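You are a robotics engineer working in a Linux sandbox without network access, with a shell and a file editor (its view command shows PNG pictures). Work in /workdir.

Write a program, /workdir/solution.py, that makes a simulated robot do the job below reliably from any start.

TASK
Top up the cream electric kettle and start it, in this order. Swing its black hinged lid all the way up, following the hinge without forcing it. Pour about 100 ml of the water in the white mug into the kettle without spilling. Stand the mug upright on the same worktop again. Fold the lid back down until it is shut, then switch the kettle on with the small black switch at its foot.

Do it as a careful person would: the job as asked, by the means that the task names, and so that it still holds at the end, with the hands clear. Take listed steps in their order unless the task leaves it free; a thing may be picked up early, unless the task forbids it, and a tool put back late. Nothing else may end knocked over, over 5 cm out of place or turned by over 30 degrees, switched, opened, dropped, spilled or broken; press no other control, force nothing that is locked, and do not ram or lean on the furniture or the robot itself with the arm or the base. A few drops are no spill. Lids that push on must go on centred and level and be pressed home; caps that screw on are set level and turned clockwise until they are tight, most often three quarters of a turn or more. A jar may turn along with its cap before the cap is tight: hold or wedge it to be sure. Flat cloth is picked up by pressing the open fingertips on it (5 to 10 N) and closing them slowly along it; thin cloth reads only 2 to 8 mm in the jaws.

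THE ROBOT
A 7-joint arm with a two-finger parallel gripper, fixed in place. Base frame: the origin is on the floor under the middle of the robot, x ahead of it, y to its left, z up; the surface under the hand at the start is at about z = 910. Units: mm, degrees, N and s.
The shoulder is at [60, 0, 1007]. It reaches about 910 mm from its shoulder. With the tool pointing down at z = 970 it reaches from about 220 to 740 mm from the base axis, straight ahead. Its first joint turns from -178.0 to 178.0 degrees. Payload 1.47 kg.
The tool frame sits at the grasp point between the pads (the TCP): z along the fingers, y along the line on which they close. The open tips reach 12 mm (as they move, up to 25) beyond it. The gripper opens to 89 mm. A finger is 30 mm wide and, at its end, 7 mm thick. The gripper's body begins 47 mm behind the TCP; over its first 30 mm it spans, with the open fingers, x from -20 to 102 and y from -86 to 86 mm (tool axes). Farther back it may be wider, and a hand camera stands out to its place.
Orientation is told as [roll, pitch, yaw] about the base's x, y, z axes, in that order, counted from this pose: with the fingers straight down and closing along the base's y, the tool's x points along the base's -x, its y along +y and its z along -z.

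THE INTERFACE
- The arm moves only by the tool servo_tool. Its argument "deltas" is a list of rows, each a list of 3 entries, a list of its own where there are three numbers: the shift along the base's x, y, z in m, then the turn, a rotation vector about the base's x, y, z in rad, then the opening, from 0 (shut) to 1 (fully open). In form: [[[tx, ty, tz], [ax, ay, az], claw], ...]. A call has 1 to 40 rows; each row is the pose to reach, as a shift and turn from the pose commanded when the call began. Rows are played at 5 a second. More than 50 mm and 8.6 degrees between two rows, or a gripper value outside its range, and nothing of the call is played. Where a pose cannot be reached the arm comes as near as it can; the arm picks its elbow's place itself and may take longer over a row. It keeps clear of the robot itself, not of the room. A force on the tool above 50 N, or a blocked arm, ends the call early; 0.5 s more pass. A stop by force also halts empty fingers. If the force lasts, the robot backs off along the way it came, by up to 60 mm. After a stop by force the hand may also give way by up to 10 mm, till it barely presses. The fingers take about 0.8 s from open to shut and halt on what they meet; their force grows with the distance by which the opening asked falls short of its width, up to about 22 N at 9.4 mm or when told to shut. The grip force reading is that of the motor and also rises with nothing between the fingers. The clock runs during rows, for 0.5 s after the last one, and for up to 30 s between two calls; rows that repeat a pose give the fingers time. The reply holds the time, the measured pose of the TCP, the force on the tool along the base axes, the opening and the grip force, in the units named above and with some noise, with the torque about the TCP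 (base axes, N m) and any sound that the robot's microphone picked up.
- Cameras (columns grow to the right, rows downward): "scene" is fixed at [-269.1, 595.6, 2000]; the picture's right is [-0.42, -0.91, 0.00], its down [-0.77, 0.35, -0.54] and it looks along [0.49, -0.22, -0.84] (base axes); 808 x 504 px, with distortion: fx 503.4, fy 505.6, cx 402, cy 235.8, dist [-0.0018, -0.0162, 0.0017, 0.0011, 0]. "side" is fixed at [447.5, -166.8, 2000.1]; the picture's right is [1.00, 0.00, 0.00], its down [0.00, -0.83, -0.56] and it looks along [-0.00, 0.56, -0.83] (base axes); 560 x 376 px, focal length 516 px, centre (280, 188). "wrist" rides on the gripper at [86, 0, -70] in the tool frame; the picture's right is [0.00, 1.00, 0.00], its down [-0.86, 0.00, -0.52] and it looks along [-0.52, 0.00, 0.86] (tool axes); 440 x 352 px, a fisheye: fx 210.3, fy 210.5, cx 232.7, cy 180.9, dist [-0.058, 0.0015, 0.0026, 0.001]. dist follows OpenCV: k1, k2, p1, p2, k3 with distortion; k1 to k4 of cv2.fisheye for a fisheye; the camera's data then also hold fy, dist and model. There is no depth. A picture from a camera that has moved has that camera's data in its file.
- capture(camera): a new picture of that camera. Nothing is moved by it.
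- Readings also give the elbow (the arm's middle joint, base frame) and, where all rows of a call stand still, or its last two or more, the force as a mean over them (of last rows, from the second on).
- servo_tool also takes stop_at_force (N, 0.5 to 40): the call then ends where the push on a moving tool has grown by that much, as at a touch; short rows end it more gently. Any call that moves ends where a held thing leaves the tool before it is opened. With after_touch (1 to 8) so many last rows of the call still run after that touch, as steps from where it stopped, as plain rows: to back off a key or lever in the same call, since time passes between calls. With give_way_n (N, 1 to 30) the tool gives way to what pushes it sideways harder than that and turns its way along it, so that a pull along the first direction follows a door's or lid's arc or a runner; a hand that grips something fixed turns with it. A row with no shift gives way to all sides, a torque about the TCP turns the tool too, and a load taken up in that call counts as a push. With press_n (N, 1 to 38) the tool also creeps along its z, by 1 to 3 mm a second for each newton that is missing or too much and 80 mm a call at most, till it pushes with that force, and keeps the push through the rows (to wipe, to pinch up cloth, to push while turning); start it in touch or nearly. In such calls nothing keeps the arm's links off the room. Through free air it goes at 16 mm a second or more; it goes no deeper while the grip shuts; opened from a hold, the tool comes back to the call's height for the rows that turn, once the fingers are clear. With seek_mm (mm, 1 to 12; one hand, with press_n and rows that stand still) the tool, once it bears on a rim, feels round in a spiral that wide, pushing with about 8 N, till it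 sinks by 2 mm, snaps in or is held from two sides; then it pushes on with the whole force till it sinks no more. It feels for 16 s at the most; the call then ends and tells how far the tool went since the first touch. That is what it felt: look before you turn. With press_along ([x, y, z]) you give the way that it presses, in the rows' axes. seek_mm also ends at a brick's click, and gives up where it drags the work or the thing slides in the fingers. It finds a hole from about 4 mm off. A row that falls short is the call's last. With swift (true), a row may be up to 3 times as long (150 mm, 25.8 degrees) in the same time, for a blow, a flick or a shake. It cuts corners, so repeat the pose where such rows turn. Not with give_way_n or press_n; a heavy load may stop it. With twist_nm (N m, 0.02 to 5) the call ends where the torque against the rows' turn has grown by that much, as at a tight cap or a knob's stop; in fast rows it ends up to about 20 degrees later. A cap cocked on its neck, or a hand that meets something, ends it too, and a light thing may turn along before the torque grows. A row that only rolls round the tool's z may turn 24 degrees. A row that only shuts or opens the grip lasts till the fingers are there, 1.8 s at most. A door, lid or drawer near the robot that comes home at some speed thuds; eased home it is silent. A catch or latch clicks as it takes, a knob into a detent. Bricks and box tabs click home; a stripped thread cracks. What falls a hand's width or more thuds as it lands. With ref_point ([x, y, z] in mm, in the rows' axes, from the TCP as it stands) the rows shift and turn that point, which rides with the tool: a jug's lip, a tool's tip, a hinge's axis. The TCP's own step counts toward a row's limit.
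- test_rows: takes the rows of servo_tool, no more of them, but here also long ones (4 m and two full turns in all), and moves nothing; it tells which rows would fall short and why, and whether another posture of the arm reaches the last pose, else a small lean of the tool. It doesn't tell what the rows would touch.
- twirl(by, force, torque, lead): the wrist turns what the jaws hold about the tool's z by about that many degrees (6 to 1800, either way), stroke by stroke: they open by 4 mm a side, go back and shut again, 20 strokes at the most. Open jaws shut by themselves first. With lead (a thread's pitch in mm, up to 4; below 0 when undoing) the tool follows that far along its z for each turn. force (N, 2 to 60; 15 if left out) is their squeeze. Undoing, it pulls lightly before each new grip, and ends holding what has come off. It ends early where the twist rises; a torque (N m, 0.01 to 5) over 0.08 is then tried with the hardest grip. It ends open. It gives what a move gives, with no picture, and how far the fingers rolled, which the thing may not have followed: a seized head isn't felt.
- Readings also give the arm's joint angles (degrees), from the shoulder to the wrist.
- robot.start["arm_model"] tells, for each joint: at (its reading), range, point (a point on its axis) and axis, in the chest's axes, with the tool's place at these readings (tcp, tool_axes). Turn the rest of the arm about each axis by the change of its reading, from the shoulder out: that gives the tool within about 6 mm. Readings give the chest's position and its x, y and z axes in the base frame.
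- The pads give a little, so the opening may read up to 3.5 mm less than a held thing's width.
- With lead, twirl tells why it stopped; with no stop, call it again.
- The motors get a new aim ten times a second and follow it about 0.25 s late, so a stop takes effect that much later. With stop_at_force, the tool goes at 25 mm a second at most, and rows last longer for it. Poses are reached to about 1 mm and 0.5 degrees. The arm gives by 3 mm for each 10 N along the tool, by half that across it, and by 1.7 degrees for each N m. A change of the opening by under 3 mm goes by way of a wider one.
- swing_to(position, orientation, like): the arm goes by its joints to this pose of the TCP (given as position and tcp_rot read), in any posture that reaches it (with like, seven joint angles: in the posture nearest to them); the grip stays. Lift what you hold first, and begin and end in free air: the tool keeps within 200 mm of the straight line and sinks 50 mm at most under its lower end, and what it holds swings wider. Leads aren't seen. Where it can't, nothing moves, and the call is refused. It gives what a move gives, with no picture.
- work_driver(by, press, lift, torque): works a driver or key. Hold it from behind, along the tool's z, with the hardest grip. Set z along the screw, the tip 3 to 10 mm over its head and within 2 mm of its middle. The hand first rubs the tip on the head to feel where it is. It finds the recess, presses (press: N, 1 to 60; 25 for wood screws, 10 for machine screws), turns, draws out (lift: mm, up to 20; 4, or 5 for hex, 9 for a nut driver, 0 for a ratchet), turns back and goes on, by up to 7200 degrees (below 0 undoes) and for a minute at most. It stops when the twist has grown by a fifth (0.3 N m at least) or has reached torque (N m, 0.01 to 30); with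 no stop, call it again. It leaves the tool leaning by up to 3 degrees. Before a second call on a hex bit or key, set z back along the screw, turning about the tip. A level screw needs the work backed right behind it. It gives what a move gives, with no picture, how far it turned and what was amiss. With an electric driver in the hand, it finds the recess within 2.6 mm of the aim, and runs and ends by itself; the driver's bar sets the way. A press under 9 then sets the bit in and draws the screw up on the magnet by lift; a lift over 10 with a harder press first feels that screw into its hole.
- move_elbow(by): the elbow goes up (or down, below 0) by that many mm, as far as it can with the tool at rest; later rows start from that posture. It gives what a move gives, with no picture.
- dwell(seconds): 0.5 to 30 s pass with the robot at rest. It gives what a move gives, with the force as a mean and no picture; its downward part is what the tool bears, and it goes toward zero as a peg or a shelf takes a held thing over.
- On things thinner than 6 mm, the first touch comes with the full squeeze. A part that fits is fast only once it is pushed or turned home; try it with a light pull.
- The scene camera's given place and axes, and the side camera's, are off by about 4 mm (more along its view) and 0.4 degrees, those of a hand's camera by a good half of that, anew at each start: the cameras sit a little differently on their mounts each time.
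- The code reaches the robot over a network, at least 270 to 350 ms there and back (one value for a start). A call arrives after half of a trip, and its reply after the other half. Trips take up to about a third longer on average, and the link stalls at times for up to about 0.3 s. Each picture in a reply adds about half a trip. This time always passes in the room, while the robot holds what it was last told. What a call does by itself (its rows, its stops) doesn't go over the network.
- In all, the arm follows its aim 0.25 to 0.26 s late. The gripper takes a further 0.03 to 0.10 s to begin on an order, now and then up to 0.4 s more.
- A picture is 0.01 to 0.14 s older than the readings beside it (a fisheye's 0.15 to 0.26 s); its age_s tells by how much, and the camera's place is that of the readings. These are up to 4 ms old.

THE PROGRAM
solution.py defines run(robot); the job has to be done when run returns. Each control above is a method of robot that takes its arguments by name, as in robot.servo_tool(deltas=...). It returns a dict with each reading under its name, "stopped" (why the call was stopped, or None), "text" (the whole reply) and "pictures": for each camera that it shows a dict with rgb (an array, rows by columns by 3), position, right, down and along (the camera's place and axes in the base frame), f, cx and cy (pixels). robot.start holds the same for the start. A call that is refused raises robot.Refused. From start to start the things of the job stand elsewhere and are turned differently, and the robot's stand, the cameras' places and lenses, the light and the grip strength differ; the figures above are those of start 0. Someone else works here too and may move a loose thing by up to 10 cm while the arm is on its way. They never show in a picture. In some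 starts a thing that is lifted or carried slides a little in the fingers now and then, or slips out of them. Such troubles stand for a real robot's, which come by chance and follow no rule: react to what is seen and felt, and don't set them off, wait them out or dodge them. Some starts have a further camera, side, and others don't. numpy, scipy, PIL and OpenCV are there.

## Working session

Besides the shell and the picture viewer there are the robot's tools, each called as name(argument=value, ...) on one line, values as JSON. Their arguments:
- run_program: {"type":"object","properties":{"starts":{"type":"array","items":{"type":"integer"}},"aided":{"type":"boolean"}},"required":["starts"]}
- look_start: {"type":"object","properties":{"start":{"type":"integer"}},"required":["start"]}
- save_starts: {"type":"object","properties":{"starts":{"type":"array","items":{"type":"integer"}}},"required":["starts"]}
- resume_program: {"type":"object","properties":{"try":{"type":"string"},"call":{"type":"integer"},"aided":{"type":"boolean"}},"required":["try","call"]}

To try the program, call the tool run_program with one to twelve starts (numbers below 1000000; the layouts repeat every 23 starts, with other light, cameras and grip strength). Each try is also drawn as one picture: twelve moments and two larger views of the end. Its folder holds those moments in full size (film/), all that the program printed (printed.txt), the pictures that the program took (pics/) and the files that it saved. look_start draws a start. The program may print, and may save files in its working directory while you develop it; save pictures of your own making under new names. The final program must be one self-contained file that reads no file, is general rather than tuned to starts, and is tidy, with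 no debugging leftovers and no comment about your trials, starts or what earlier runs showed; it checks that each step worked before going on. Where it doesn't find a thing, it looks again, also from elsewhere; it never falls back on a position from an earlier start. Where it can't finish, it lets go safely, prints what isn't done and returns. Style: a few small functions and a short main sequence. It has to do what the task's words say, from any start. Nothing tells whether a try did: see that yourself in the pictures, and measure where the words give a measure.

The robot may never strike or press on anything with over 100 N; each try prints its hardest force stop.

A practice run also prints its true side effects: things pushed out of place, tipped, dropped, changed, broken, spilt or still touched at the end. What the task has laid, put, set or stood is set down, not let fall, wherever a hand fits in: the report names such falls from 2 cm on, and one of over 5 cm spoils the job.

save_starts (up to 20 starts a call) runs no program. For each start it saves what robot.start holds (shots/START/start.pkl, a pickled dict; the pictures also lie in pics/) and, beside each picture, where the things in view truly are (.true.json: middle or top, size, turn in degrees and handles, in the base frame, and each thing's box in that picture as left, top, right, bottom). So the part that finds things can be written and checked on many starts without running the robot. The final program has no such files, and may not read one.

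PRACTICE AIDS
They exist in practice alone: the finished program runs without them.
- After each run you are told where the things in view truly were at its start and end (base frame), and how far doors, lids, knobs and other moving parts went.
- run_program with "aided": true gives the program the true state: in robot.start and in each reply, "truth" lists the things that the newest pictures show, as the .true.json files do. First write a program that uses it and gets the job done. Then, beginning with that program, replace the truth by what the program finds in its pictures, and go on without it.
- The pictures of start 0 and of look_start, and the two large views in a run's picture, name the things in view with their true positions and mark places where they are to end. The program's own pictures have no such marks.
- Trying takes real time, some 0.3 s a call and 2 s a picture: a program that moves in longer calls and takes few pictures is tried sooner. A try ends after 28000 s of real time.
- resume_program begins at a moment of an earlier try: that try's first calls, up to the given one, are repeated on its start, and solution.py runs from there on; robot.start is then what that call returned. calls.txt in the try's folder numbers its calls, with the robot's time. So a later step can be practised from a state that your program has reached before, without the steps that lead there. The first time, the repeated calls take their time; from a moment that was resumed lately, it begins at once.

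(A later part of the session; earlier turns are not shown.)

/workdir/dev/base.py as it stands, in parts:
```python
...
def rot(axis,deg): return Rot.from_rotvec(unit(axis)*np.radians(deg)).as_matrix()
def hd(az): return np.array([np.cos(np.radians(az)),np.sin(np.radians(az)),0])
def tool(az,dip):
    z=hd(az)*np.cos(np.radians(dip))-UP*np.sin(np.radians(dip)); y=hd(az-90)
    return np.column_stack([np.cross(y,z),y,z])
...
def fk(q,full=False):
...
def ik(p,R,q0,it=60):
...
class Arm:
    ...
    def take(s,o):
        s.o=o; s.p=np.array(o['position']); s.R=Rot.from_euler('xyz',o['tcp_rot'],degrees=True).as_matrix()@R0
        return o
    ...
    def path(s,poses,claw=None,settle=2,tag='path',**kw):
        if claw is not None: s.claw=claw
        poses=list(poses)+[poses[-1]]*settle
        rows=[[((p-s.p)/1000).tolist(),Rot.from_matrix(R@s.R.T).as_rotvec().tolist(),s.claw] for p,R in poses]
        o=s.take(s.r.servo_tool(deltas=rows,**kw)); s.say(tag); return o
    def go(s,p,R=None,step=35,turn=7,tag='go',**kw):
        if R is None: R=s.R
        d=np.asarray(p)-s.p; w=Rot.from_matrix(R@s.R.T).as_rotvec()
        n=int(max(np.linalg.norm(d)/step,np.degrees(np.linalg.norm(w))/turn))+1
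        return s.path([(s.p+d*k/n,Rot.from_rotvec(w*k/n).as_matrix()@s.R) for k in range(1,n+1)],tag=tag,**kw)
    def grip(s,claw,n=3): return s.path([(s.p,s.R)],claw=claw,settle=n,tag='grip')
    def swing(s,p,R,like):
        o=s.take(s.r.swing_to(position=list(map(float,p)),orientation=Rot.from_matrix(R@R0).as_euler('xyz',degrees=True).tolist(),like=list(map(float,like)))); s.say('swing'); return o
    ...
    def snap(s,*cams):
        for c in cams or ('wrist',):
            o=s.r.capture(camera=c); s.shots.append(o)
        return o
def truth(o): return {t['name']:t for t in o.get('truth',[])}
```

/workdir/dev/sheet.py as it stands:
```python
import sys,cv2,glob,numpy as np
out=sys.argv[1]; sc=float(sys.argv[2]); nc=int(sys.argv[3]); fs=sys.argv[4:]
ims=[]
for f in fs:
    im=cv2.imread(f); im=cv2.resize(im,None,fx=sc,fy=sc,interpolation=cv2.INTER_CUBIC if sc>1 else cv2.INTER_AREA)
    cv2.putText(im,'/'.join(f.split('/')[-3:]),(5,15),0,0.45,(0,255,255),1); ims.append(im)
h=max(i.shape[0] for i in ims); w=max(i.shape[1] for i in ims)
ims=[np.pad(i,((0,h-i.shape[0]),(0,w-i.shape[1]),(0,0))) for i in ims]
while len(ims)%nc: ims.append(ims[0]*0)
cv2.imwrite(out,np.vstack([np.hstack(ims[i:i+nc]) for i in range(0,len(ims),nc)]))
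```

run_program(starts=[0], aided=true)

```text
start 0: the program ran to its end; ended at 29 s after 24 calls; force stops 0; side effects: none; picture: runs/004_start0/film.png
truly, at the start (base frame, mm): kettle lid middle [534.0, 499.0, 1125.0], turned to -0.0 degrees (shut 0.0, open 82.0); white mug middle [354.0, 286.0, 957.0], turned 65.0 degrees; kettle middle [554.0, 479.0, 1024.0], turned -45.0 degrees; right wash counter worktop top [396.0, 506.0, 910.0], turned -45.0 degrees; kettle switch middle [503.0, 393.0, 948.0], turned to 0.0 degrees (shut 0.0, open 14.0)
truly, at the end (base frame, mm): kettle lid middle [534.0, 499.0, 1125.0], turned to -0.0 degrees (shut 0.0, open 82.0); white mug middle [354.0, 286.0, 957.0], turned 65.0 degrees; kettle middle [554.0, 479.0, 1024.0], turned -45.0 degrees; right wash counter worktop top [396.0, 506.0, 910.0], turned -45.0 degrees; kettle switch middle [503.0, 393.0, 948.0], turned to 0.0 degrees (shut 0.0, open 14.0); kettle base middle [532.0, 501.0, 921.0], turned -45.0 degrees; teaspoon middle [445.0, 191.0, 917.0], turned 45.0 degrees; top wash counter drawer middle [391.0, 422.0, 787.0], slid to 0.0 (shut 0.0, open 475.0); tea tin middle [771.0, 432.0, 966.0], turned -45.0 degrees; lid middle [771.0, 432.0, 1017.0], turned -45.0 degrees; striped dish cloth middle [172.0, 495.0, 911.0]; kettle base cord middle [538.0, 716.0, 949.0]; second wash counter drawer middle [391.0, 422.0, 641.0], slid to 0.0 (shut 0.0, open 475.0); teapot lid middle [370.0, 719.0, 1039.0], turned -45.0 degrees; teapot middle [367.0, 721.0, 969.0], turned -45.0 degrees; kettle plug middle [557.0, 770.0, 1090.0], turned -45.0 degrees
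truly, parts that move: kettle lid turns from 0 (shut) to 82 (open) degrees: -0 at the start, -0 to -0 on the way, -0 at the end; kettle switch turns from 0 (shut) to 14 (open) degrees: 0 at the start, 0 to 0 on the way, 0 at the end; top wash counter drawer slides from 0 (shut) to 475 (open) mm: 0 at the start, 0 to 0 on the way, 0 at the end; second wash counter drawer slides from 0 (shut) to 475 (open) mm: 0 at the start, 0 to 0 on the way, 0 at the end
[ 44.91 -32.48   2.17 123.19  -0.92  39.31   2.72] 0.006227102777685598
swing t 3.5 [378.1, 343.0, 1255.2] [0.3, 50.0, -134.8] q [43.8, -32.6, 3.0, 123.2, -0.2, 39.4, 2.1] F [-0.3, 0.0, -0.3] None T [0.01, -0.02, 0.02] w 88.8 0.1 
dwell t 4.8 [378.2, 343.0, 1255.2] [0.4, 49.9, -134.6] q [43.8, -32.5, 3.0, 123.1, -0.2, 39.5, 2.0] F [0.0, -0.5, 0.0] [-0.08, -0.27, 0.1] T [0.02, 0.01, -0.01] w 88.8 0.1 
go t 8.6 [479.2, 467.7, 1206.8] [-0.4, 60.2, -135.4] q [38.2, -4.9, 9.3, 113.9, -8.8, 10.9, 10.8] F [0.0, -0.5, -0.1] [0.17, 0.5, 0.23] T [0.01, -0.02, 0.01] w 88.8 0.0 
go t 11.0 [544.2, 533.2, 1196.8] [-0.7, 64.7, -135.8] q [39.6, 13.2, 7.4, 96.6, -22.3, 6.0, 21.7] F [0.2, 0.6, 0.2] [0.06, 0.17, 0.19] T [0.0, 0.0, -0.01] w 88.8 0.1 
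go t 13.7 [499.7, 487.9, 1167.8] [0.0, 70.0, -134.8] q [86.8, 7.0, -50.7, 106.5, -81.2, -10.3, 83.1] F [-0.5, -0.3, -0.6] [-0.42, -0.54, -0.46] T [0.02, -0.05, 0.03] w 88.8 0.0 
go t 17.9 [451.2, 438.8, 1131.0] [129.8, 89.7, -5.4] q [122.2, 47.0, -94.6, 138.0, -15.3, -58.6, 56.4] F [-0.7, -0.2, 0.3] [-0.09, -0.59, 0.46] T [0.02, 0.0, -0.01] w 88.8 0.1 
go t 20.2 [422.0, 409.9, 1079.7] [126.9, 89.8, -8.2] q [123.7, 51.7, -90.7, 148.3, -8.0, -67.4, 55.3] F [-0.6, -0.1, 0.3] [-0.16, -0.3, 0.12] T [0.01, 0.0, -0.02] w 88.8 0.0 
go t 22.7 [424.9, 411.5, 1166.2] [-0.6, 69.8, -135.7] q [164.0, 23.1, -136.5, 127.2, -80.0, -23.9, 88.1] F [0.4, 0.3, -0.2] [0.22, -0.15, -0.63] T [0.01, 0.01, 0.02] w 88.8 0.0 
go t 25.0 [472.1, 360.5, 1043.2] [-0.2, 50.2, -134.8] q [118.5, 12.1, -96.0, 115.4, -117.8, -28.9, 115.9] F [0.1, 0.6, 0.3] [0.34, 0.13, -0.32] T [0.04, 0.04, -0.01] w 88.8 0.1 
go t 27.3 [483.0, 370.3, 984.8] [-0.1, 40.1, -135.0] q [93.6, 27.9, -76.5, 107.2, -113.8, -41.2, 119.9] F [0.0, 0.2, -0.3] [0.32, 0.3, -0.03] T [-0.01, 0.0, -0.01] w 88.8 0.1
```

```bash
cd /workdir; python3 dev/sheet.py dev/v.png 1.3 3 $(ls runs/004_start0/pics/*wrist.png | tail -n +2) $(ls runs/004_start0/pics/*wrist.png | head -1); python3 - <<'E'
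import cv2,glob,numpy as np
fs=sorted(glob.glob('runs/004_start0/pics/*scene.png'))[1:]; gs=sorted(glob.glob('runs/004_start0/pics/*side.png'))[1:]
A=[cv2.resize(cv2.imread(f)[20:270,240:520],None,fx=2,fy=2,interpolation=cv2.INTER_CUBIC) for f in fs]
B=[cv2.resize(cv2.imread(f)[80:330,110:390],None,fx=2,fy=2,interpolation=cv2.INTER_CUBIC) for f in gs]
cv2.imwrite('dev/v2.png',np.vstack([np.hstack(A),np.hstack(B)]))
E
```

```text
(no output)
```

View /workdir/dev/v.png

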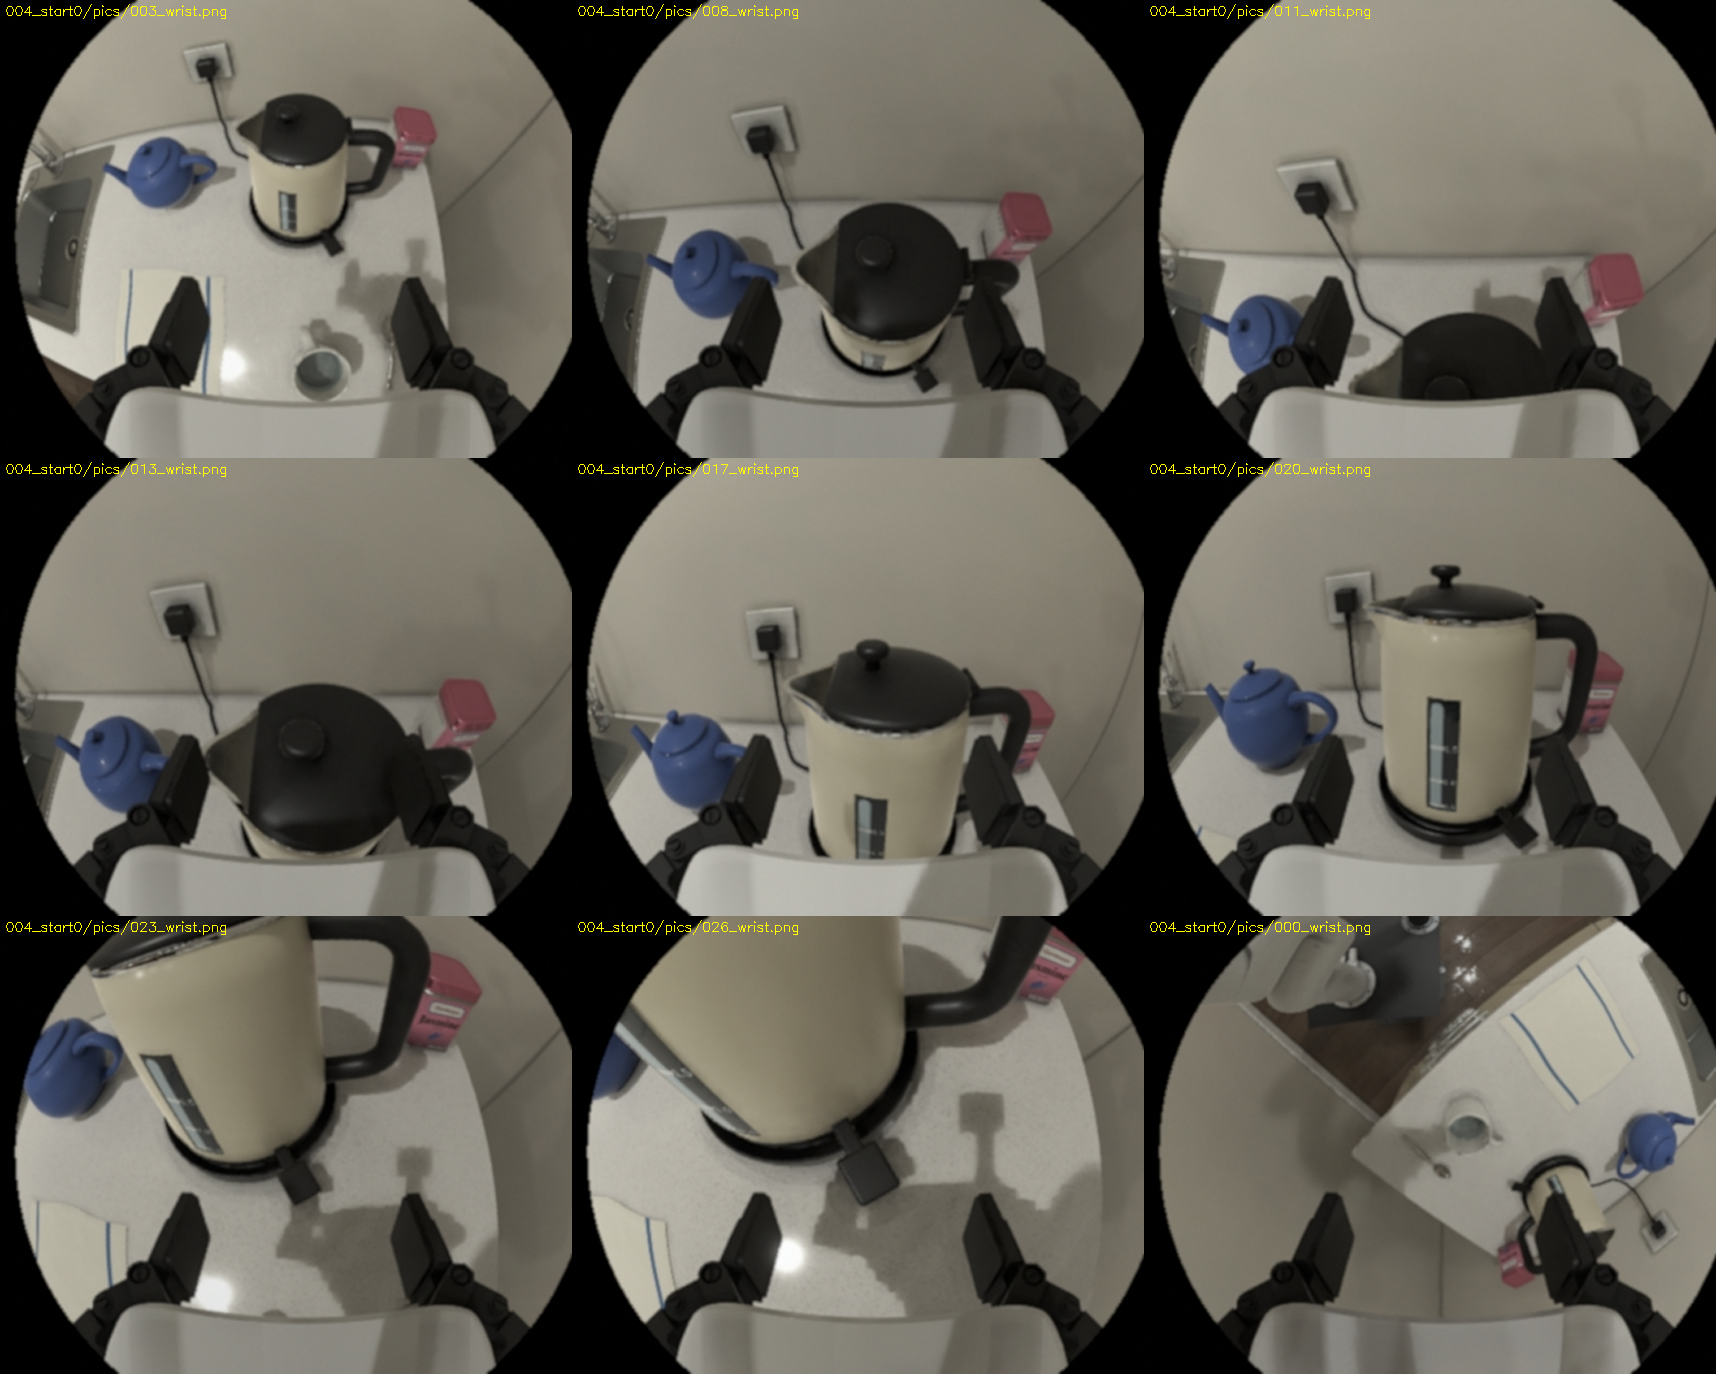

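View /workdir/dev/v2.png

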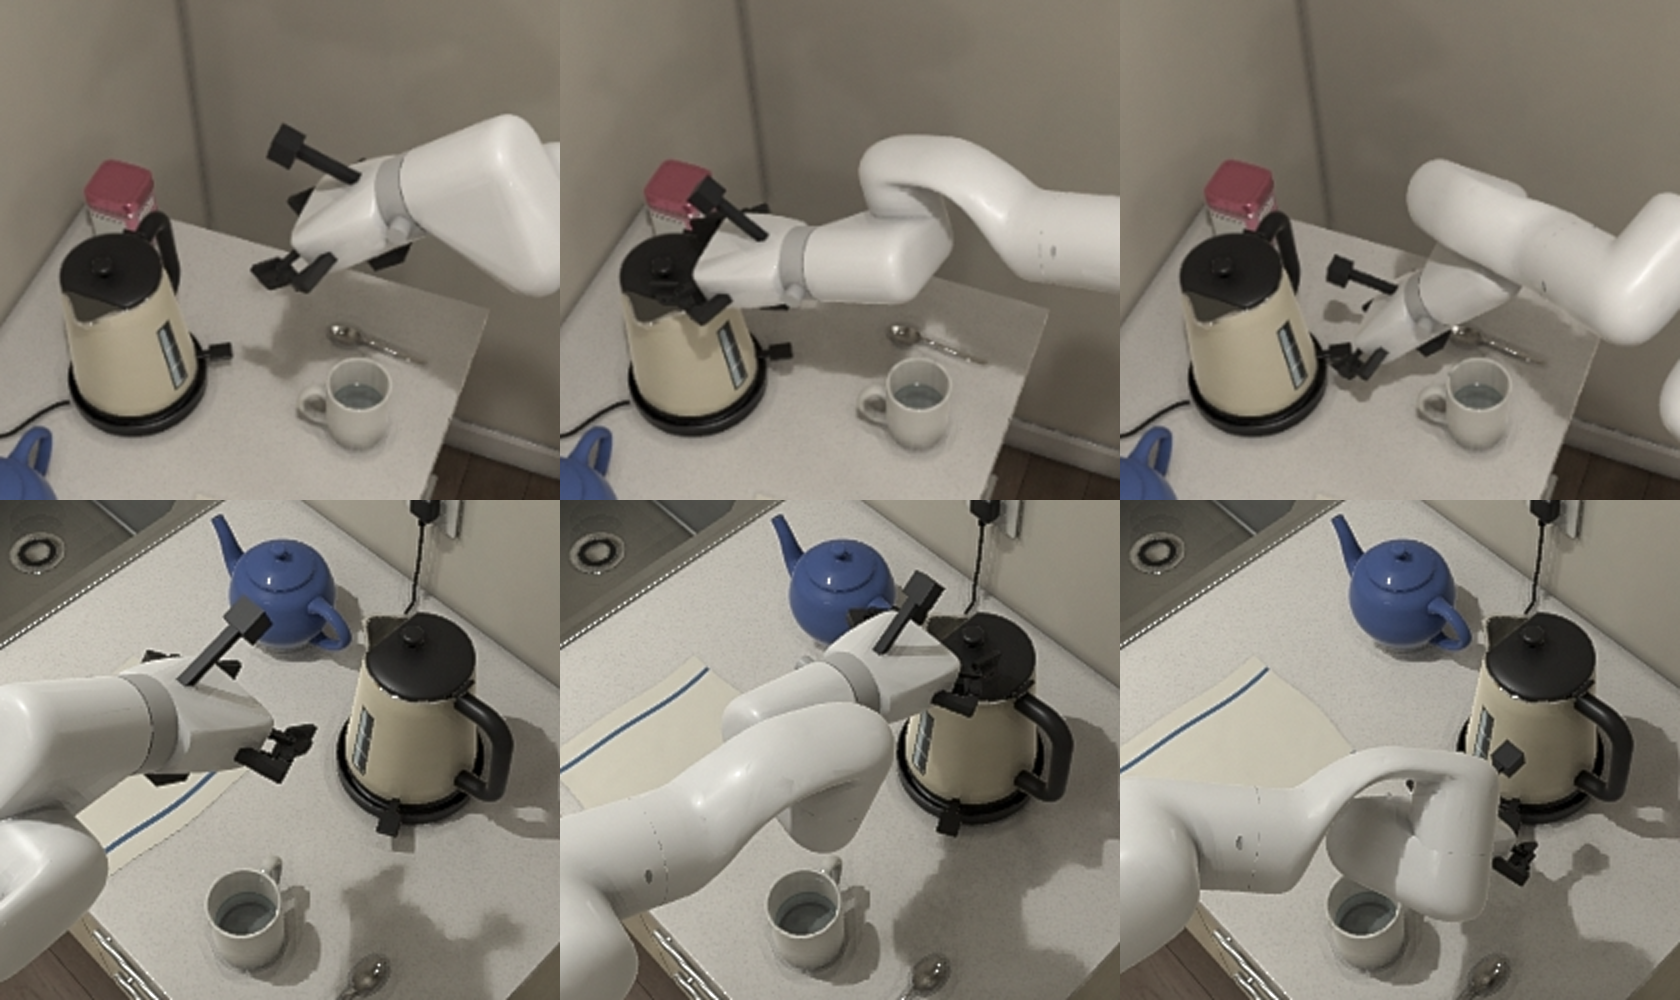

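```bash
cd /workdir; cat > dev/cam.py <<'E'
import json,cv2,numpy as np
def load(f):
    c=json.load(open(f.replace('.png','.json'))); c['rgb']=cv2.imread(f)[:,:,::-1].copy(); return c
def project(cam,P):
    q=(np.asarray(P,float)-cam['position'])@np.array([cam['right'],cam['down'],cam['along']]).T
    x,y,z=q[...,0],q[...,1],q[...,2]; k=cam.get('dist')
    if cam.get('model')=='fisheye':
        r=np.hypot(x,y)+1e-9; t=np.arctan2(r,z); t2=t*t
        s=t*(1+t2*(k[0]+t2*(k[1]+t2*(k[2]+t2*k[3]))))/r; x,y=x*s,y*s
    else:
        x,y=x/z,y/z
        if k is not None:
            r=x*x+y*y; s=1+r*(k[0]+r*(k[1]+r*k[4]))
            x,y=x*s+2*k[2]*x*y+k[3]*(r+2*x*x),y*s+k[2]*(r+2*y*y)+2*k[3]*x*y
    return np.stack([cam['f']*x+cam['cx'],cam.get('fy',cam['f'])*y+cam['cy']],-1)
def ray(cam,uv):
    from scipy.optimize import least_squares
    B=np.array([cam['right'],cam['down'],cam['along']]); o=np.array(cam['position'])
    r=least_squares(lambda a:project(cam,o+100*np.array([a[0],a[1],1])@B)-uv,[0,0]).x
    d=np.array([r[0],r[1],1])@B; return o,d/np.linalg.norm(d)
def tri(obs):
    A=np.zeros((3,3));b=np.zeros(3)
    for c,uv in obs:
        o,d=ray(c,np.array(uv,float)); M=np.eye(3)-np.outer(d,d);A+=M;b+=M@o
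    return np.linalg.solve(A,b)
def overlay(cam,curves,box,sc=4,gain=1.0,gamma=1.0):
    x0,y0,x1,y1=box
    im=cam['rgb'][y0:y1,x0:x1,::-1]; im=(255*np.clip(gain*im/255.,0,1)**gamma).astype(np.uint8)
    im=cv2.resize(im,None,fx=sc,fy=sc,interpolation=cv2.INTER_CUBIC)
    cols=[(0,0,255),(0,255,0),(255,0,0),(0,255,255),(255,0,255),(255,255,0)]
    for i,c in enumerate(curves):
        for u in (project(cam,c).reshape(-1,2)-[x0,y0]+0.5)*sc-0.5:
            if abs(u).max()<1e4: cv2.circle(im,(int(round(u[0])),int(round(u[1]))),1,cols[i%6],-1)
    return im
def circle(c,r,n=60):
    a=np.linspace(0,2*np.pi,n,endpoint=False); return np.c_[r*np.cos(a),r*np.sin(a),0*a]+c
def tile(ims,nc):
    h=max(i.shape[0] for i in ims); w=max(i.shape[1] for i in ims)
    ims=[np.pad(i,((0,h-i.shape[0]),(0,w-i.shape[1]),(0,0))) for i in ims]
    while len(ims)%nc: ims.append(ims[0]*0)
    return np.vstack([np.hstack(ims[i:i+nc]) for i in range(0,len(ims),nc)])
E
cat > dev/o1.py <<'E'
import sys; sys.path.insert(0,'dev')
from cam import *; from base import *
K=np.array([531.5,501.0,910]); RK=rot(UP,-45)
W=lambda P:np.asarray(P,float)@RK.T+K
def line(a,b,n=10): return np.linspace(a,b,n)
sw=rot(UP,-60)
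cur=[W(circle([0,0,215],60)),W(circle([-13.5,0,238],11,20)),W(circle([0,0,16],78)),W(circle([0,0,0],85)),W(line([61.5,-20,215],[61.5,20,215])),
 W(np.vstack([line([100,-12,42],[124,-12,42]),line([100,12,42],[124,12,42]),line([124,-12,42],[124,12,42])])@sw.T),
 W(np.vstack([line([60,0,197],[132,0,197]),line([132,0,197],[132,0,60]),line([132,0,60],[70,0,50])])),W(line([-78,0,212],[-50,0,212]))]
d='runs/004_start0/pics/'
ims=[overlay(load(d+'020_wrist.png'),cur,(160,70,370,310),3,1.2,.7),overlay(load(d+'008_wrist.png'),cur,(160,120,370,320),3,1.2,.7),overlay(load(d+'003_wrist.png'),cur,(170,60,320,210),4,1.2,.7),
 overlay(load(d+'017_wrist.png'),cur,(160,120,370,310),3,1.2,.7),overlay(load(d+'026_wrist.png'),cur,(90,60,300,250),3,1.2,.7),overlay(load(d+'023_wrist.png'),cur,(120,0,340,240),3,1.2,.7)]
cv2.imwrite('dev/v.png',tile(ims,3))
E
python3 dev/o1.py
```

```text
(no output)
```

View /workdir/dev/v.png

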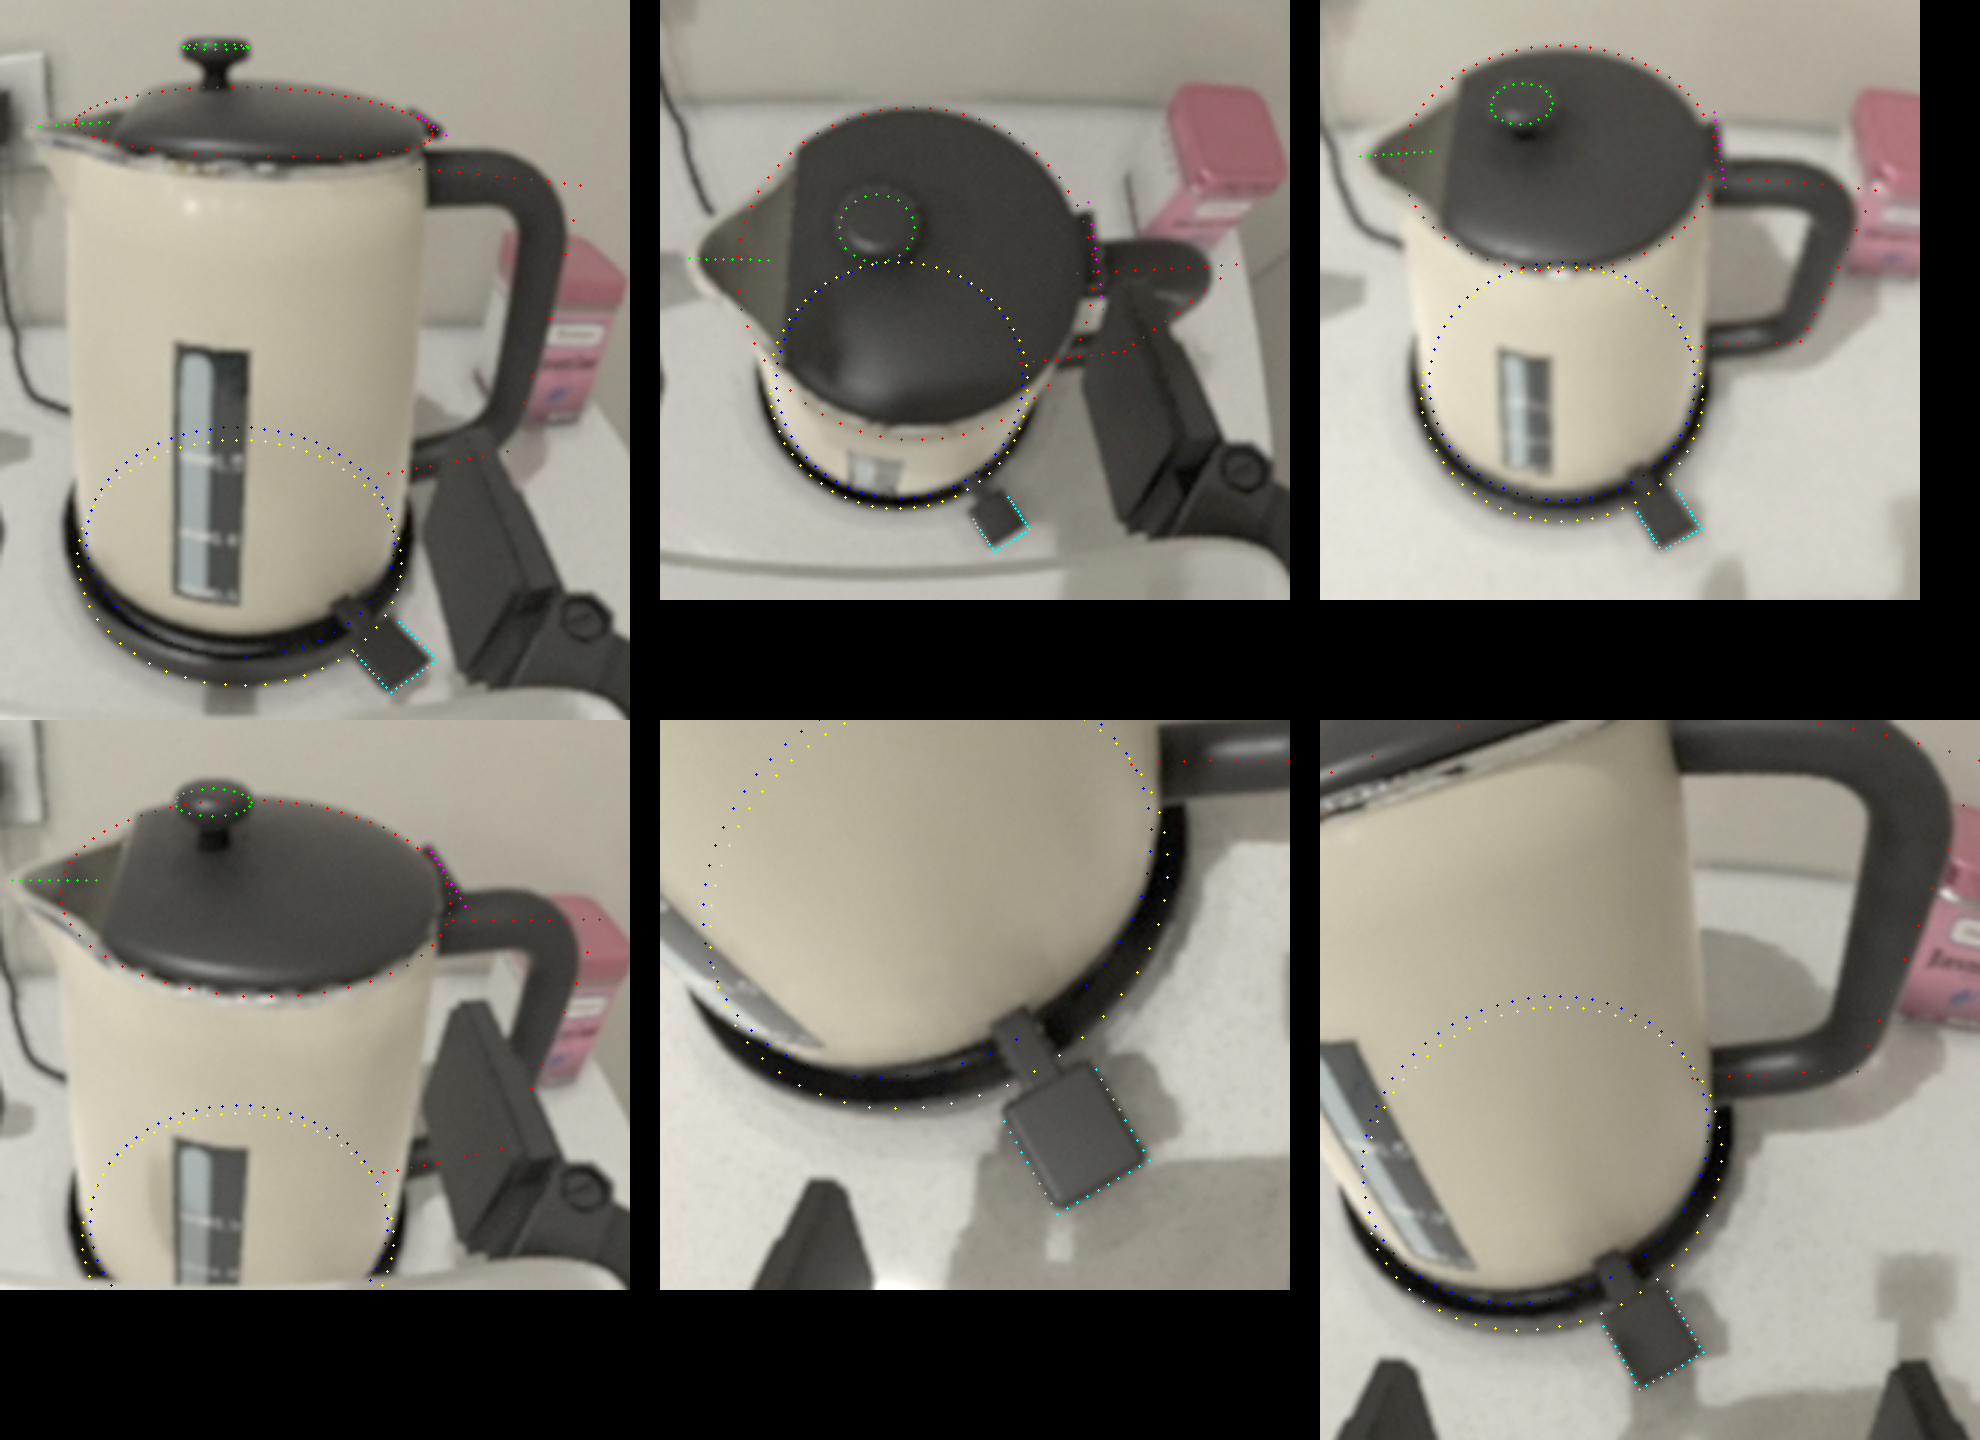

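```bash
cd /workdir; cat > dev/e3.py <<'E'
def run(robot):
    a=Arm(robot); T=truth(robot.start)
    piv=np.array(T['kettle lid']['pivot']); knob=np.array(T['kettle lid']['handles'][0])
    az=T['kettle']['yaw']+90; u=hd(az); v=hd(az+90)
    R=tool(az-20,15); g=knob-R@[-9,0,10]
    p=g-90*R[:,2]+30*UP
    q,e=ik(p,R,[az+30,10,-30,100,90,30,-90]); print(q,e)
    a.swing(p,R,q); a.go(p,R,claw=0.5)
    a.go(g+10*UP,R,step=15); a.go(g,R,step=5); a.snap()
    a.grip(0.3); a.grip(0.2); a.snap()
    for a0,a1 in ((0,10),(10,30),(30,50),(50,70),(70,78),(78,82),(82,84)):
        a.path([(piv+rot(u,t)@(g-piv),rot(u,t)@R) for t in np.linspace(a0,a1,1+max(2,(a1-a0)//3))[1:]],settle=4,tag=f'arc{a1}')
        o=a.snap('scene'); print(truth(o).get('kettle lid',{}).get('now'),truth(o).get('kettle'))
    a.snap()
    a.grip(0.5); a.go(a.p-80*a.R[:,2],step=15); o=a.snap('wrist','scene','side'); print(truth(o).get('kettle lid'))
    c=knob-14*v
    a.go(c-120*u+40*v+80*UP,tool(az-20,20)); a.snap()
    a.go(c-50*u+50*v+60*UP,tool(az-25,25)); o=a.snap('wrist','scene','side'); print(truth(o).get('kettle lid'))
E
cat dev/base.py dev/e3.py > solution.py; python3 -c "
exec(open('dev/base.py').read())
u=hd(45);knob=np.array([522,510,1148.]);piv=np.array([575,457,1125.])
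for daz in (-20,20):
  R=tool(45+daz,15); g=knob-R@[-9,0,10]
  q,e=ik(g-90*R[:,2]+30*UP,R,[75,10,-30,100,90,30,-90]);print(q,e)
  for t in range(0,83,10):
    q,e=ik(piv+rot(u,t)@(g-piv),rot(u,t)@R,q);print(t,q,e,fk(q,True)[2][3])
"
```

```text
[ 91.87  10.89 -20.53  95.52  99.43 -43.9  -82.79] 0.014923384202776228
0 [ 84.78  25.23 -24.19  87.18  97.26 -32.7  -76.01] 0.03729963415425546 [  96.73  165.57 1251.63]
10 [ 78.43  23.01 -18.93  81.07 111.54 -30.68 -85.57] 0.046787231753271465 [ 108.83  153.55 1257.29]
20 [ 68.62  21.44 -10.67  74.81 126.24 -30.15 -95.81] 0.03310403572439259 [ 125.59  140.89 1260.88]
30 [  56.98   20.83   -1.14   69.17  140.48  -30.51 -105.17] 0.014688650653356118 [ 144.39  127.92 1262.19]
40 [  45.09   21.2     8.19   64.57  153.87  -31.32 -113.03] 0.004727307087345629 [ 163.71  114.63 1261.38]
50 [  33.9    22.38   16.69   61.23  166.04  -32.29 -119.18] 0.06803912269438703 [ 182.78  100.67 1258.79]
60 [  22.96   24.44   26.04   59.08  175.    -33.27 -122.62] 0.06707853315275457 [ 202.19   85.26 1254.22]
70 [  10.57   28.17   41.16   58.08  175.    -33.91 -120.06] 0.0987163144343933 [ 223.9    65.74 1246.63]
80 [   1.25   32.76   53.2    57.91  175.    -33.94 -117.42] 0.05496306482561805 [ 244.03   46.07 1236.38]
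[ 77.52 -11.89 -29.73 116.33  85.42  14.48 -95.53] 0.03915832693365714
0 [  79.      8.69  -34.33  103.02  105.62   21.4  -107.08] 0.05395682555372412 [ 105.69   79.86 1290.09]
10 [  77.03    8.06  -34.78  103.25  109.32   26.68 -102.09] 0.005201462061666643 [ 107.98   74.91 1291.06]
20 [ 75.05   7.76 -35.29 103.66 113.46  31.92 -97.19] 0.005673894984792659 [ 110.46   71.44 1291.53]
30 [ 73.09   7.79 -35.79 104.27 117.89  37.06 -92.23] 0.006449722496070458 [ 113.19   69.42 1291.53]
40 [ 71.18   8.09 -36.21 105.06 122.56  42.01 -87.18] 0.0070958411373802715 [ 116.2    68.74 1291.12]
50 [ 69.34   8.65 -36.48 106.04 127.43  46.69 -81.99] 0.007618323374060508 [ 119.47   69.26 1290.32]
60 [ 67.62   9.4  -36.55 107.17 132.48  51.02 -76.66] 0.008056853546677312 [ 122.97   70.81 1289.18]
70 [ 66.03  10.29 -36.39 108.41 137.68  54.92 -71.18] 0.008429699432370135 [ 126.62   73.19 1287.73]
80 [ 64.6   11.28 -35.95 109.71 143.01  58.32 -65.56] 0.00873875481007644 [ 130.29   76.2  1286.03]
```

```bash
cd /workdir; sed -i 's/R=tool(az-20,15)/R=tool(az+15,15)/' dev/e3.py; cat dev/base.py dev/e3.py > solution.py
```

```text
(no output)
```

run_program(starts=[0], aided=true)

```text
start 0: the program ran to its end; ended at 50 s after 34 calls; force stops 0; side effects: none; picture: runs/005_start0/film.png
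truly, at the start (base frame, mm): kettle lid middle [534.0, 499.0, 1125.0], turned to -0.0 degrees (shut 0.0, open 82.0); white mug middle [354.0, 286.0, 957.0], turned 65.0 degrees; kettle middle [554.0, 479.0, 1024.0], turned -45.0 degrees; right wash counter worktop top [396.0, 506.0, 910.0], turned -45.0 degrees; kettle switch middle [503.0, 393.0, 948.0], turned to 0.0 degrees (shut 0.0, open 14.0)
truly, at the end (base frame, mm): kettle lid middle [569.0, 463.0, 1182.0], turned to 82.0 degrees (shut 0.0, open 82.0); white mug middle [354.0, 286.0, 957.0], turned 65.0 degrees; kettle middle [554.0, 478.0, 1024.0], turned -45.0 degrees; right wash counter worktop top [396.0, 506.0, 910.0], turned -45.0 degrees; kettle switch middle [502.0, 393.0, 948.0], turned to 0.0 degrees (shut 0.0, open 14.0); teapot lid middle [370.0, 719.0, 1039.0], turned -45.0 degrees; kettle base middle [531.0, 501.0, 921.0], turned -45.0 degrees; kettle plug middle [557.0, 770.0, 1090.0], turned -45.0 degrees; kettle base cord middle [538.0, 716.0, 949.0]; teapot middle [367.0, 721.0, 969.0], turned -45.0 degrees; lid middle [771.0, 432.0, 1017.0], turned -45.0 degrees; tea tin middle [771.0, 432.0, 966.0], turned -45.0 degrees; striped dish cloth middle [172.0, 495.0, 911.0]; teaspoon middle [445.0, 191.0, 917.0], turned 45.0 degrees; top wash counter drawer middle [391.0, 422.0, 787.0], slid to 0.0 (shut 0.0, open 475.0)
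truly, parts that move: kettle lid turns from 0 (shut) to 82 (open) degrees: -0 at the start, -0 to 82 on the way, 82 at the end; kettle switch turns from 0 (shut) to 14 (open) degrees: 0 at the start, 0 to 0 on the way, 0 at the end; top wash counter drawer slides from 0 (shut) to 475 (open) mm: 0 at the start, 0 to 0 on the way, 0 at the end
134.7, 46.1, -68.8] F [0.3, 1.6, -0.8] [0.47, 1.82, -2.3] T [0.02, 0.02, 0.04] w 23.6 11.5 
70.3 {'name': 'kettle', 'centre': [553.0, 479.0, 1024.0], 'size': [219.0, 156.0, 196.0], 'yaw': -45.0, 'tilt': 0, 'foot_top_z': [926.0, 1122.0], 'handles': [[620.0, 412.0, 1039.0]]}
arc78 t 28.9 [583.7, 438.7, 1203.3] [-101.5, 15.7, 150.0] q [61.4, 8.9, -30.9, 108.0, 138.2, 49.7, -63.9] F [0.7, 0.4, 0.9] [-0.02, -0.55, 0.26] T [-0.03, 0.02, 0.0] w 23.6 10.7 
77.8 {'name': 'kettle', 'centre': [553.0, 479.0, 1024.0], 'size': [219.0, 156.0, 196.0], 'yaw': -45.0, 'tilt': 0, 'foot_top_z': [926.0, 1122.0], 'handles': [[619.0, 412.0, 1039.0]]}
arc82 t 31.4 [586.6, 435.6, 1201.8] [-102.2, 11.6, 149.7] q [60.9, 9.1, -30.6, 108.5, 140.1, 50.4, -61.4] F [1.2, -1.1, -0.5] [1.18, -0.92, -0.49] T [-0.06, -0.11, -0.04] w 23.6 10.6 
81.2 {'name': 'kettle', 'centre': [553.0, 479.0, 1024.0], 'size': [219.0, 156.0, 196.0], 'yaw': -45.0, 'tilt': 0, 'foot_top_z': [926.0, 1122.0], 'handles': [[619.0, 412.0, 1039.0]]}
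arc84 t 34.1 [587.7, 434.7, 1201.0] [-102.9, 9.6, 149.9] q [60.5, 9.3, -30.5, 108.7, 140.9, 51.5, -60.0] F [-2.7, 0.4, -3.6] [-1.12, 0.26, -2.85] T [-0.07, -0.05, 0.02] w 23.6 11.0 
82.0 {'name': 'kettle', 'centre': [553.0, 478.0, 1024.0], 'size': [219.0, 156.0, 196.0], 'yaw': -45.0, 'tilt': 0, 'foot_top_z': [926.0, 1122.0], 'handles': [[620.0, 412.0, 1039.0]]}
grip t 37.9 [587.8, 434.6, 1200.8] [-103.0, 9.6, 149.9] q [60.5, 9.4, -30.5, 108.8, 141.0, 51.6, -60.1] F [-1.2, 0.3, 0.2] [-0.2, -0.07, -0.23] T [0.03, -0.05, -0.03] w 44.8 0.0 
go t 40.3 [550.7, 364.2, 1185.5] [-103.0, 9.6, 149.9] q [58.1, -3.8, -31.4, 124.5, 135.7, 54.8, -63.9] F [-0.2, 0.3, 0.8] [-0.21, -0.18, 0.2] T [-0.03, 0.0, 0.01] w 44.8 0.1 
{'name': 'kettle lid', 'centre': [569.0, 463.0, 1182.0], 'handles': [[584.0, 448.0, 1202.0]], 'moves': 'turns', 'axis': [0.71, 0.71, 0.0], 'pivot': [575.0, 457.0, 1125.0], 'now': 82.0, 'shut_open': [0.0, 82.0]}
go t 45.8 [418.5, 443.2, 1227.7] [-0.7, 69.9, -155.7] q [-43.9, -21.8, 96.7, 86.9, 149.8, -34.5, -122.9] F [-0.1, 0.2, -0.1] [-0.33, -0.09, -0.16] T [0.02, -0.03, 0.02] w 44.8 0.1 
go t 48.2 [462.2, 504.5, 1207.1] [0.2, 65.0, -159.7] q [-91.0, -36.3, 135.7, 49.8, 161.2, -50.5, -131.8] F [0.4, 0.2, 0.6] [0.06, -0.02, 0.09] T [-0.04, 0.03, -0.03] w 44.8 0.1 
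{'name': 'kettle lid', 'centre': [569.0, 463.0, 1182.0], 'handles': [[584.0, 448.0, 1202.0]], 'moves': 'turns', 'axis': [0.71, 0.71, 0.0], 'pivot': [575.0, 457.0, 1125.0], 'now': 82.0, 'shut_open': [0.0, 82.0]}
```

```bash
cd /workdir; cut -c1-210 runs/005_start0/printed.txt | head -22; d=runs/005_start0/pics; python3 dev/sheet.py dev/v.png 1.2 3 $(ls $d/*wrist.png | tail -n +2)
```

```text
[ 80.32 -11.96 -27.89 116.28  89.77   5.33 -97.  ] 0.046927008847596395
swing t 3.3 [474.9, 427.8, 1212.0] [0.3, 75.1, -119.7] q [74.4, -11.4, -22.8, 116.3, 91.2, 6.5, -97.7] F [-0.2, -0.1, -0.2] None T [0.0, -0.01, 0.03] w 88.8 0.1 
go t 4.8 [474.3, 430.1, 1213.2] [0.4, 75.0, -119.7] q [74.4, -11.2, -22.5, 116.1, 90.7, 6.2, -97.0] F [-0.2, -0.9, 0.3] [0.17, 0.13, -0.07] T [0.03, 0.01, -0.02] w 44.1 0.1 
go t 7.5 [517.7, 501.9, 1168.7] [-1.3, 74.9, -121.3] q [72.2, 7.6, -23.8, 101.6, 107.3, 12.4, -107.3] F [-0.8, -0.3, 0.0] [-0.06, 0.14, -0.12] T [0.02, 0.01, 0.01] w 44.1 0.1 
go t 9.1 [518.4, 504.4, 1159.7] [0.6, 75.0, -119.4] q [72.1, 8.5, -23.9, 101.4, 111.0, 12.7, -111.2] F [-0.4, 0.5, 0.3] [-0.24, 0.16, 0.09] T [0.0, -0.03, 0.01] w 44.1 0.1 
grip t 11.5 [518.3, 504.4, 1159.9] [0.6, 75.0, -119.4] q [72.1, 8.5, -23.8, 101.4, 110.9, 12.7, -111.2] F [-0.6, -0.2, -0.9] [-0.01, -0.18, -0.16] T [0.01, -0.02, 0.02] w 25.9 0.0 
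grip t 13.3 [518.9, 504.0, 1159.7] [0.7, 75.0, -119.4] q [72.1, 8.5, -23.9, 101.4, 111.0, 12.7, -111.2] F [0.1, -0.4, -0.2] [0.43, -0.32, 0.05] T [-0.01, -0.02, 0.04] w 23.6 10.7 
arc10 t 16.1 [523.8, 499.2, 1171.0] [-38.4, 74.4, -157.0] q [69.9, 7.5, -24.1, 102.1, 112.7, 18.1, -104.4] F [-0.1, 0.2, -0.8] [0.37, 0.29, 0.39] T [-0.03, -0.02, 0.01] w 23.6 10.7 
9.2 {'name': 'kettle', 'centre': [554.0, 479.0, 1024.0], 'size': [219.0, 156.0, 196.0], 'yaw': -45.0, 'tilt': 0, 'foot_top_z': [926.0, 1122.0], 'handles': [[620.0, 412.0, 1039.0]]}
arc30 t 19.5 [537.9, 484.6, 1191.8] [-78.6, 60.4, 165.2] q [65.8, 6.5, -24.9, 103.1, 118.3, 27.9, -91.8] F [1.7, -0.8, -4.6] [1.58, -0.56, -4.07] T [0.0, 0.1, -0.04] w 23.6 10.8 
30.0 {'name': 'kettle', 'centre': [554.0, 479.0, 1024.0], 'size': [219.0, 156.0, 196.0], 'yaw': -45.0, 'tilt': 0, 'foot_top_z': [926.0, 1122.0], 'handles': [[620.0, 412.0, 1039.0]]}
arc50 t 22.9 [555.0, 467.7, 1202.8] [-91.7, 42.6, 155.1] q [61.8, 6.7, -25.6, 104.7, 125.2, 37.5, -80.2] F [1.9, 0.6, -3.2] [2.65, 0.49, -3.41] T [-0.06, -0.05, -0.08] w 23.6 10.2 
49.1 {'name': 'kettle', 'centre': [553.0, 479.0, 1024.0], 'size': [219.0, 156.0, 196.0], 'yaw': -45.0, 'tilt': 0, 'foot_top_z': [926.0, 1122.0], 'handles': [[620.0, 413.0, 1039.0]]}
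arc70 t 26.2 [576.1, 446.0, 1205.2] [-99.3, 22.8, 150.6] q [58.1, 7.8, -26.0, 107.0, 134.7, 46.1, -68.8] F [0.3, 1.6, -0.8] [0.47, 1.82, -2.3] T [0.02, 0.02, 0.04] w 23.6 11.5 
70.3 {'name': 'kettle', 'centre': [553.0, 479.0, 1024.0], 'size': [219.0, 156.0, 196.0], 'yaw': -45.0, 'tilt': 0, 'foot_top_z': [926.0, 1122.0], 'handles': [[620.0, 412.0, 1039.0]]}
arc78 t 28.9 [583.7, 438.7, 1203.3] [-101.5, 15.7, 150.0] q [61.4, 8.9, -30.9, 108.0, 138.2, 49.7, -63.9] F [0.7, 0.4, 0.9] [-0.02, -0.55, 0.26] T [-0.03, 0.02, 0.0] w 23.6 10.7 
77.8 {'name': 'kettle', 'centre': [553.0, 479.0, 1024.0], 'size': [219.0, 156.0, 196.0], 'yaw': -45.0, 'tilt': 0, 'foot_top_z': [926.0, 1122.0], 'handles': [[619.0, 412.0, 1039.0]]}
arc82 t 31.4 [586.6, 435.6, 1201.8] [-102.2, 11.6, 149.7] q [60.9, 9.1, -30.6, 108.5, 140.1, 50.4, -61.4] F [1.2, -1.1, -0.5] [1.18, -0.92, -0.49] T [-0.06, -0.11, -0.04] w 23.6 10.6 
81.2 {'name': 'kettle', 'centre': [553.0, 479.0, 1024.0], 'size': [219.0, 156.0, 196.0], 'yaw': -45.0, 'tilt': 0, 'foot_top_z': [926.0, 1122.0], 'handles': [[619.0, 412.0, 1039.0]]}
arc84 t 34.1 [587.7, 434.7, 1201.0] [-102.9, 9.6, 149.9] q [60.5, 9.3, -30.5, 108.7, 140.9, 51.5, -60.0] F [-2.7, 0.4, -3.6] [-1.12, 0.26, -2.85] T [-0.07, -0.05, 0.02] w 23.6 11.0 
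82.0 {'name': 'kettle', 'centre': [553.0, 478.0, 1024.0], 'size': [219.0, 156.0, 196.0], 'yaw': -45.0, 'tilt': 0, 'foot_top_z': [926.0, 1122.0], 'handles': [[620.0, 412.0, 1039.0]]}
grip t 37.9 [587.8, 434.6, 1200.8] [-103.0, 9.6, 149.9] q [60.5, 9.4, -30.5, 108.8, 141.0, 51.6, -60.1] F [-1.2, 0.3, 0.2] [-0.2, -0.07, -0.23] T [0.03, -0.05, -0.03] w 44.8 0.0 
```

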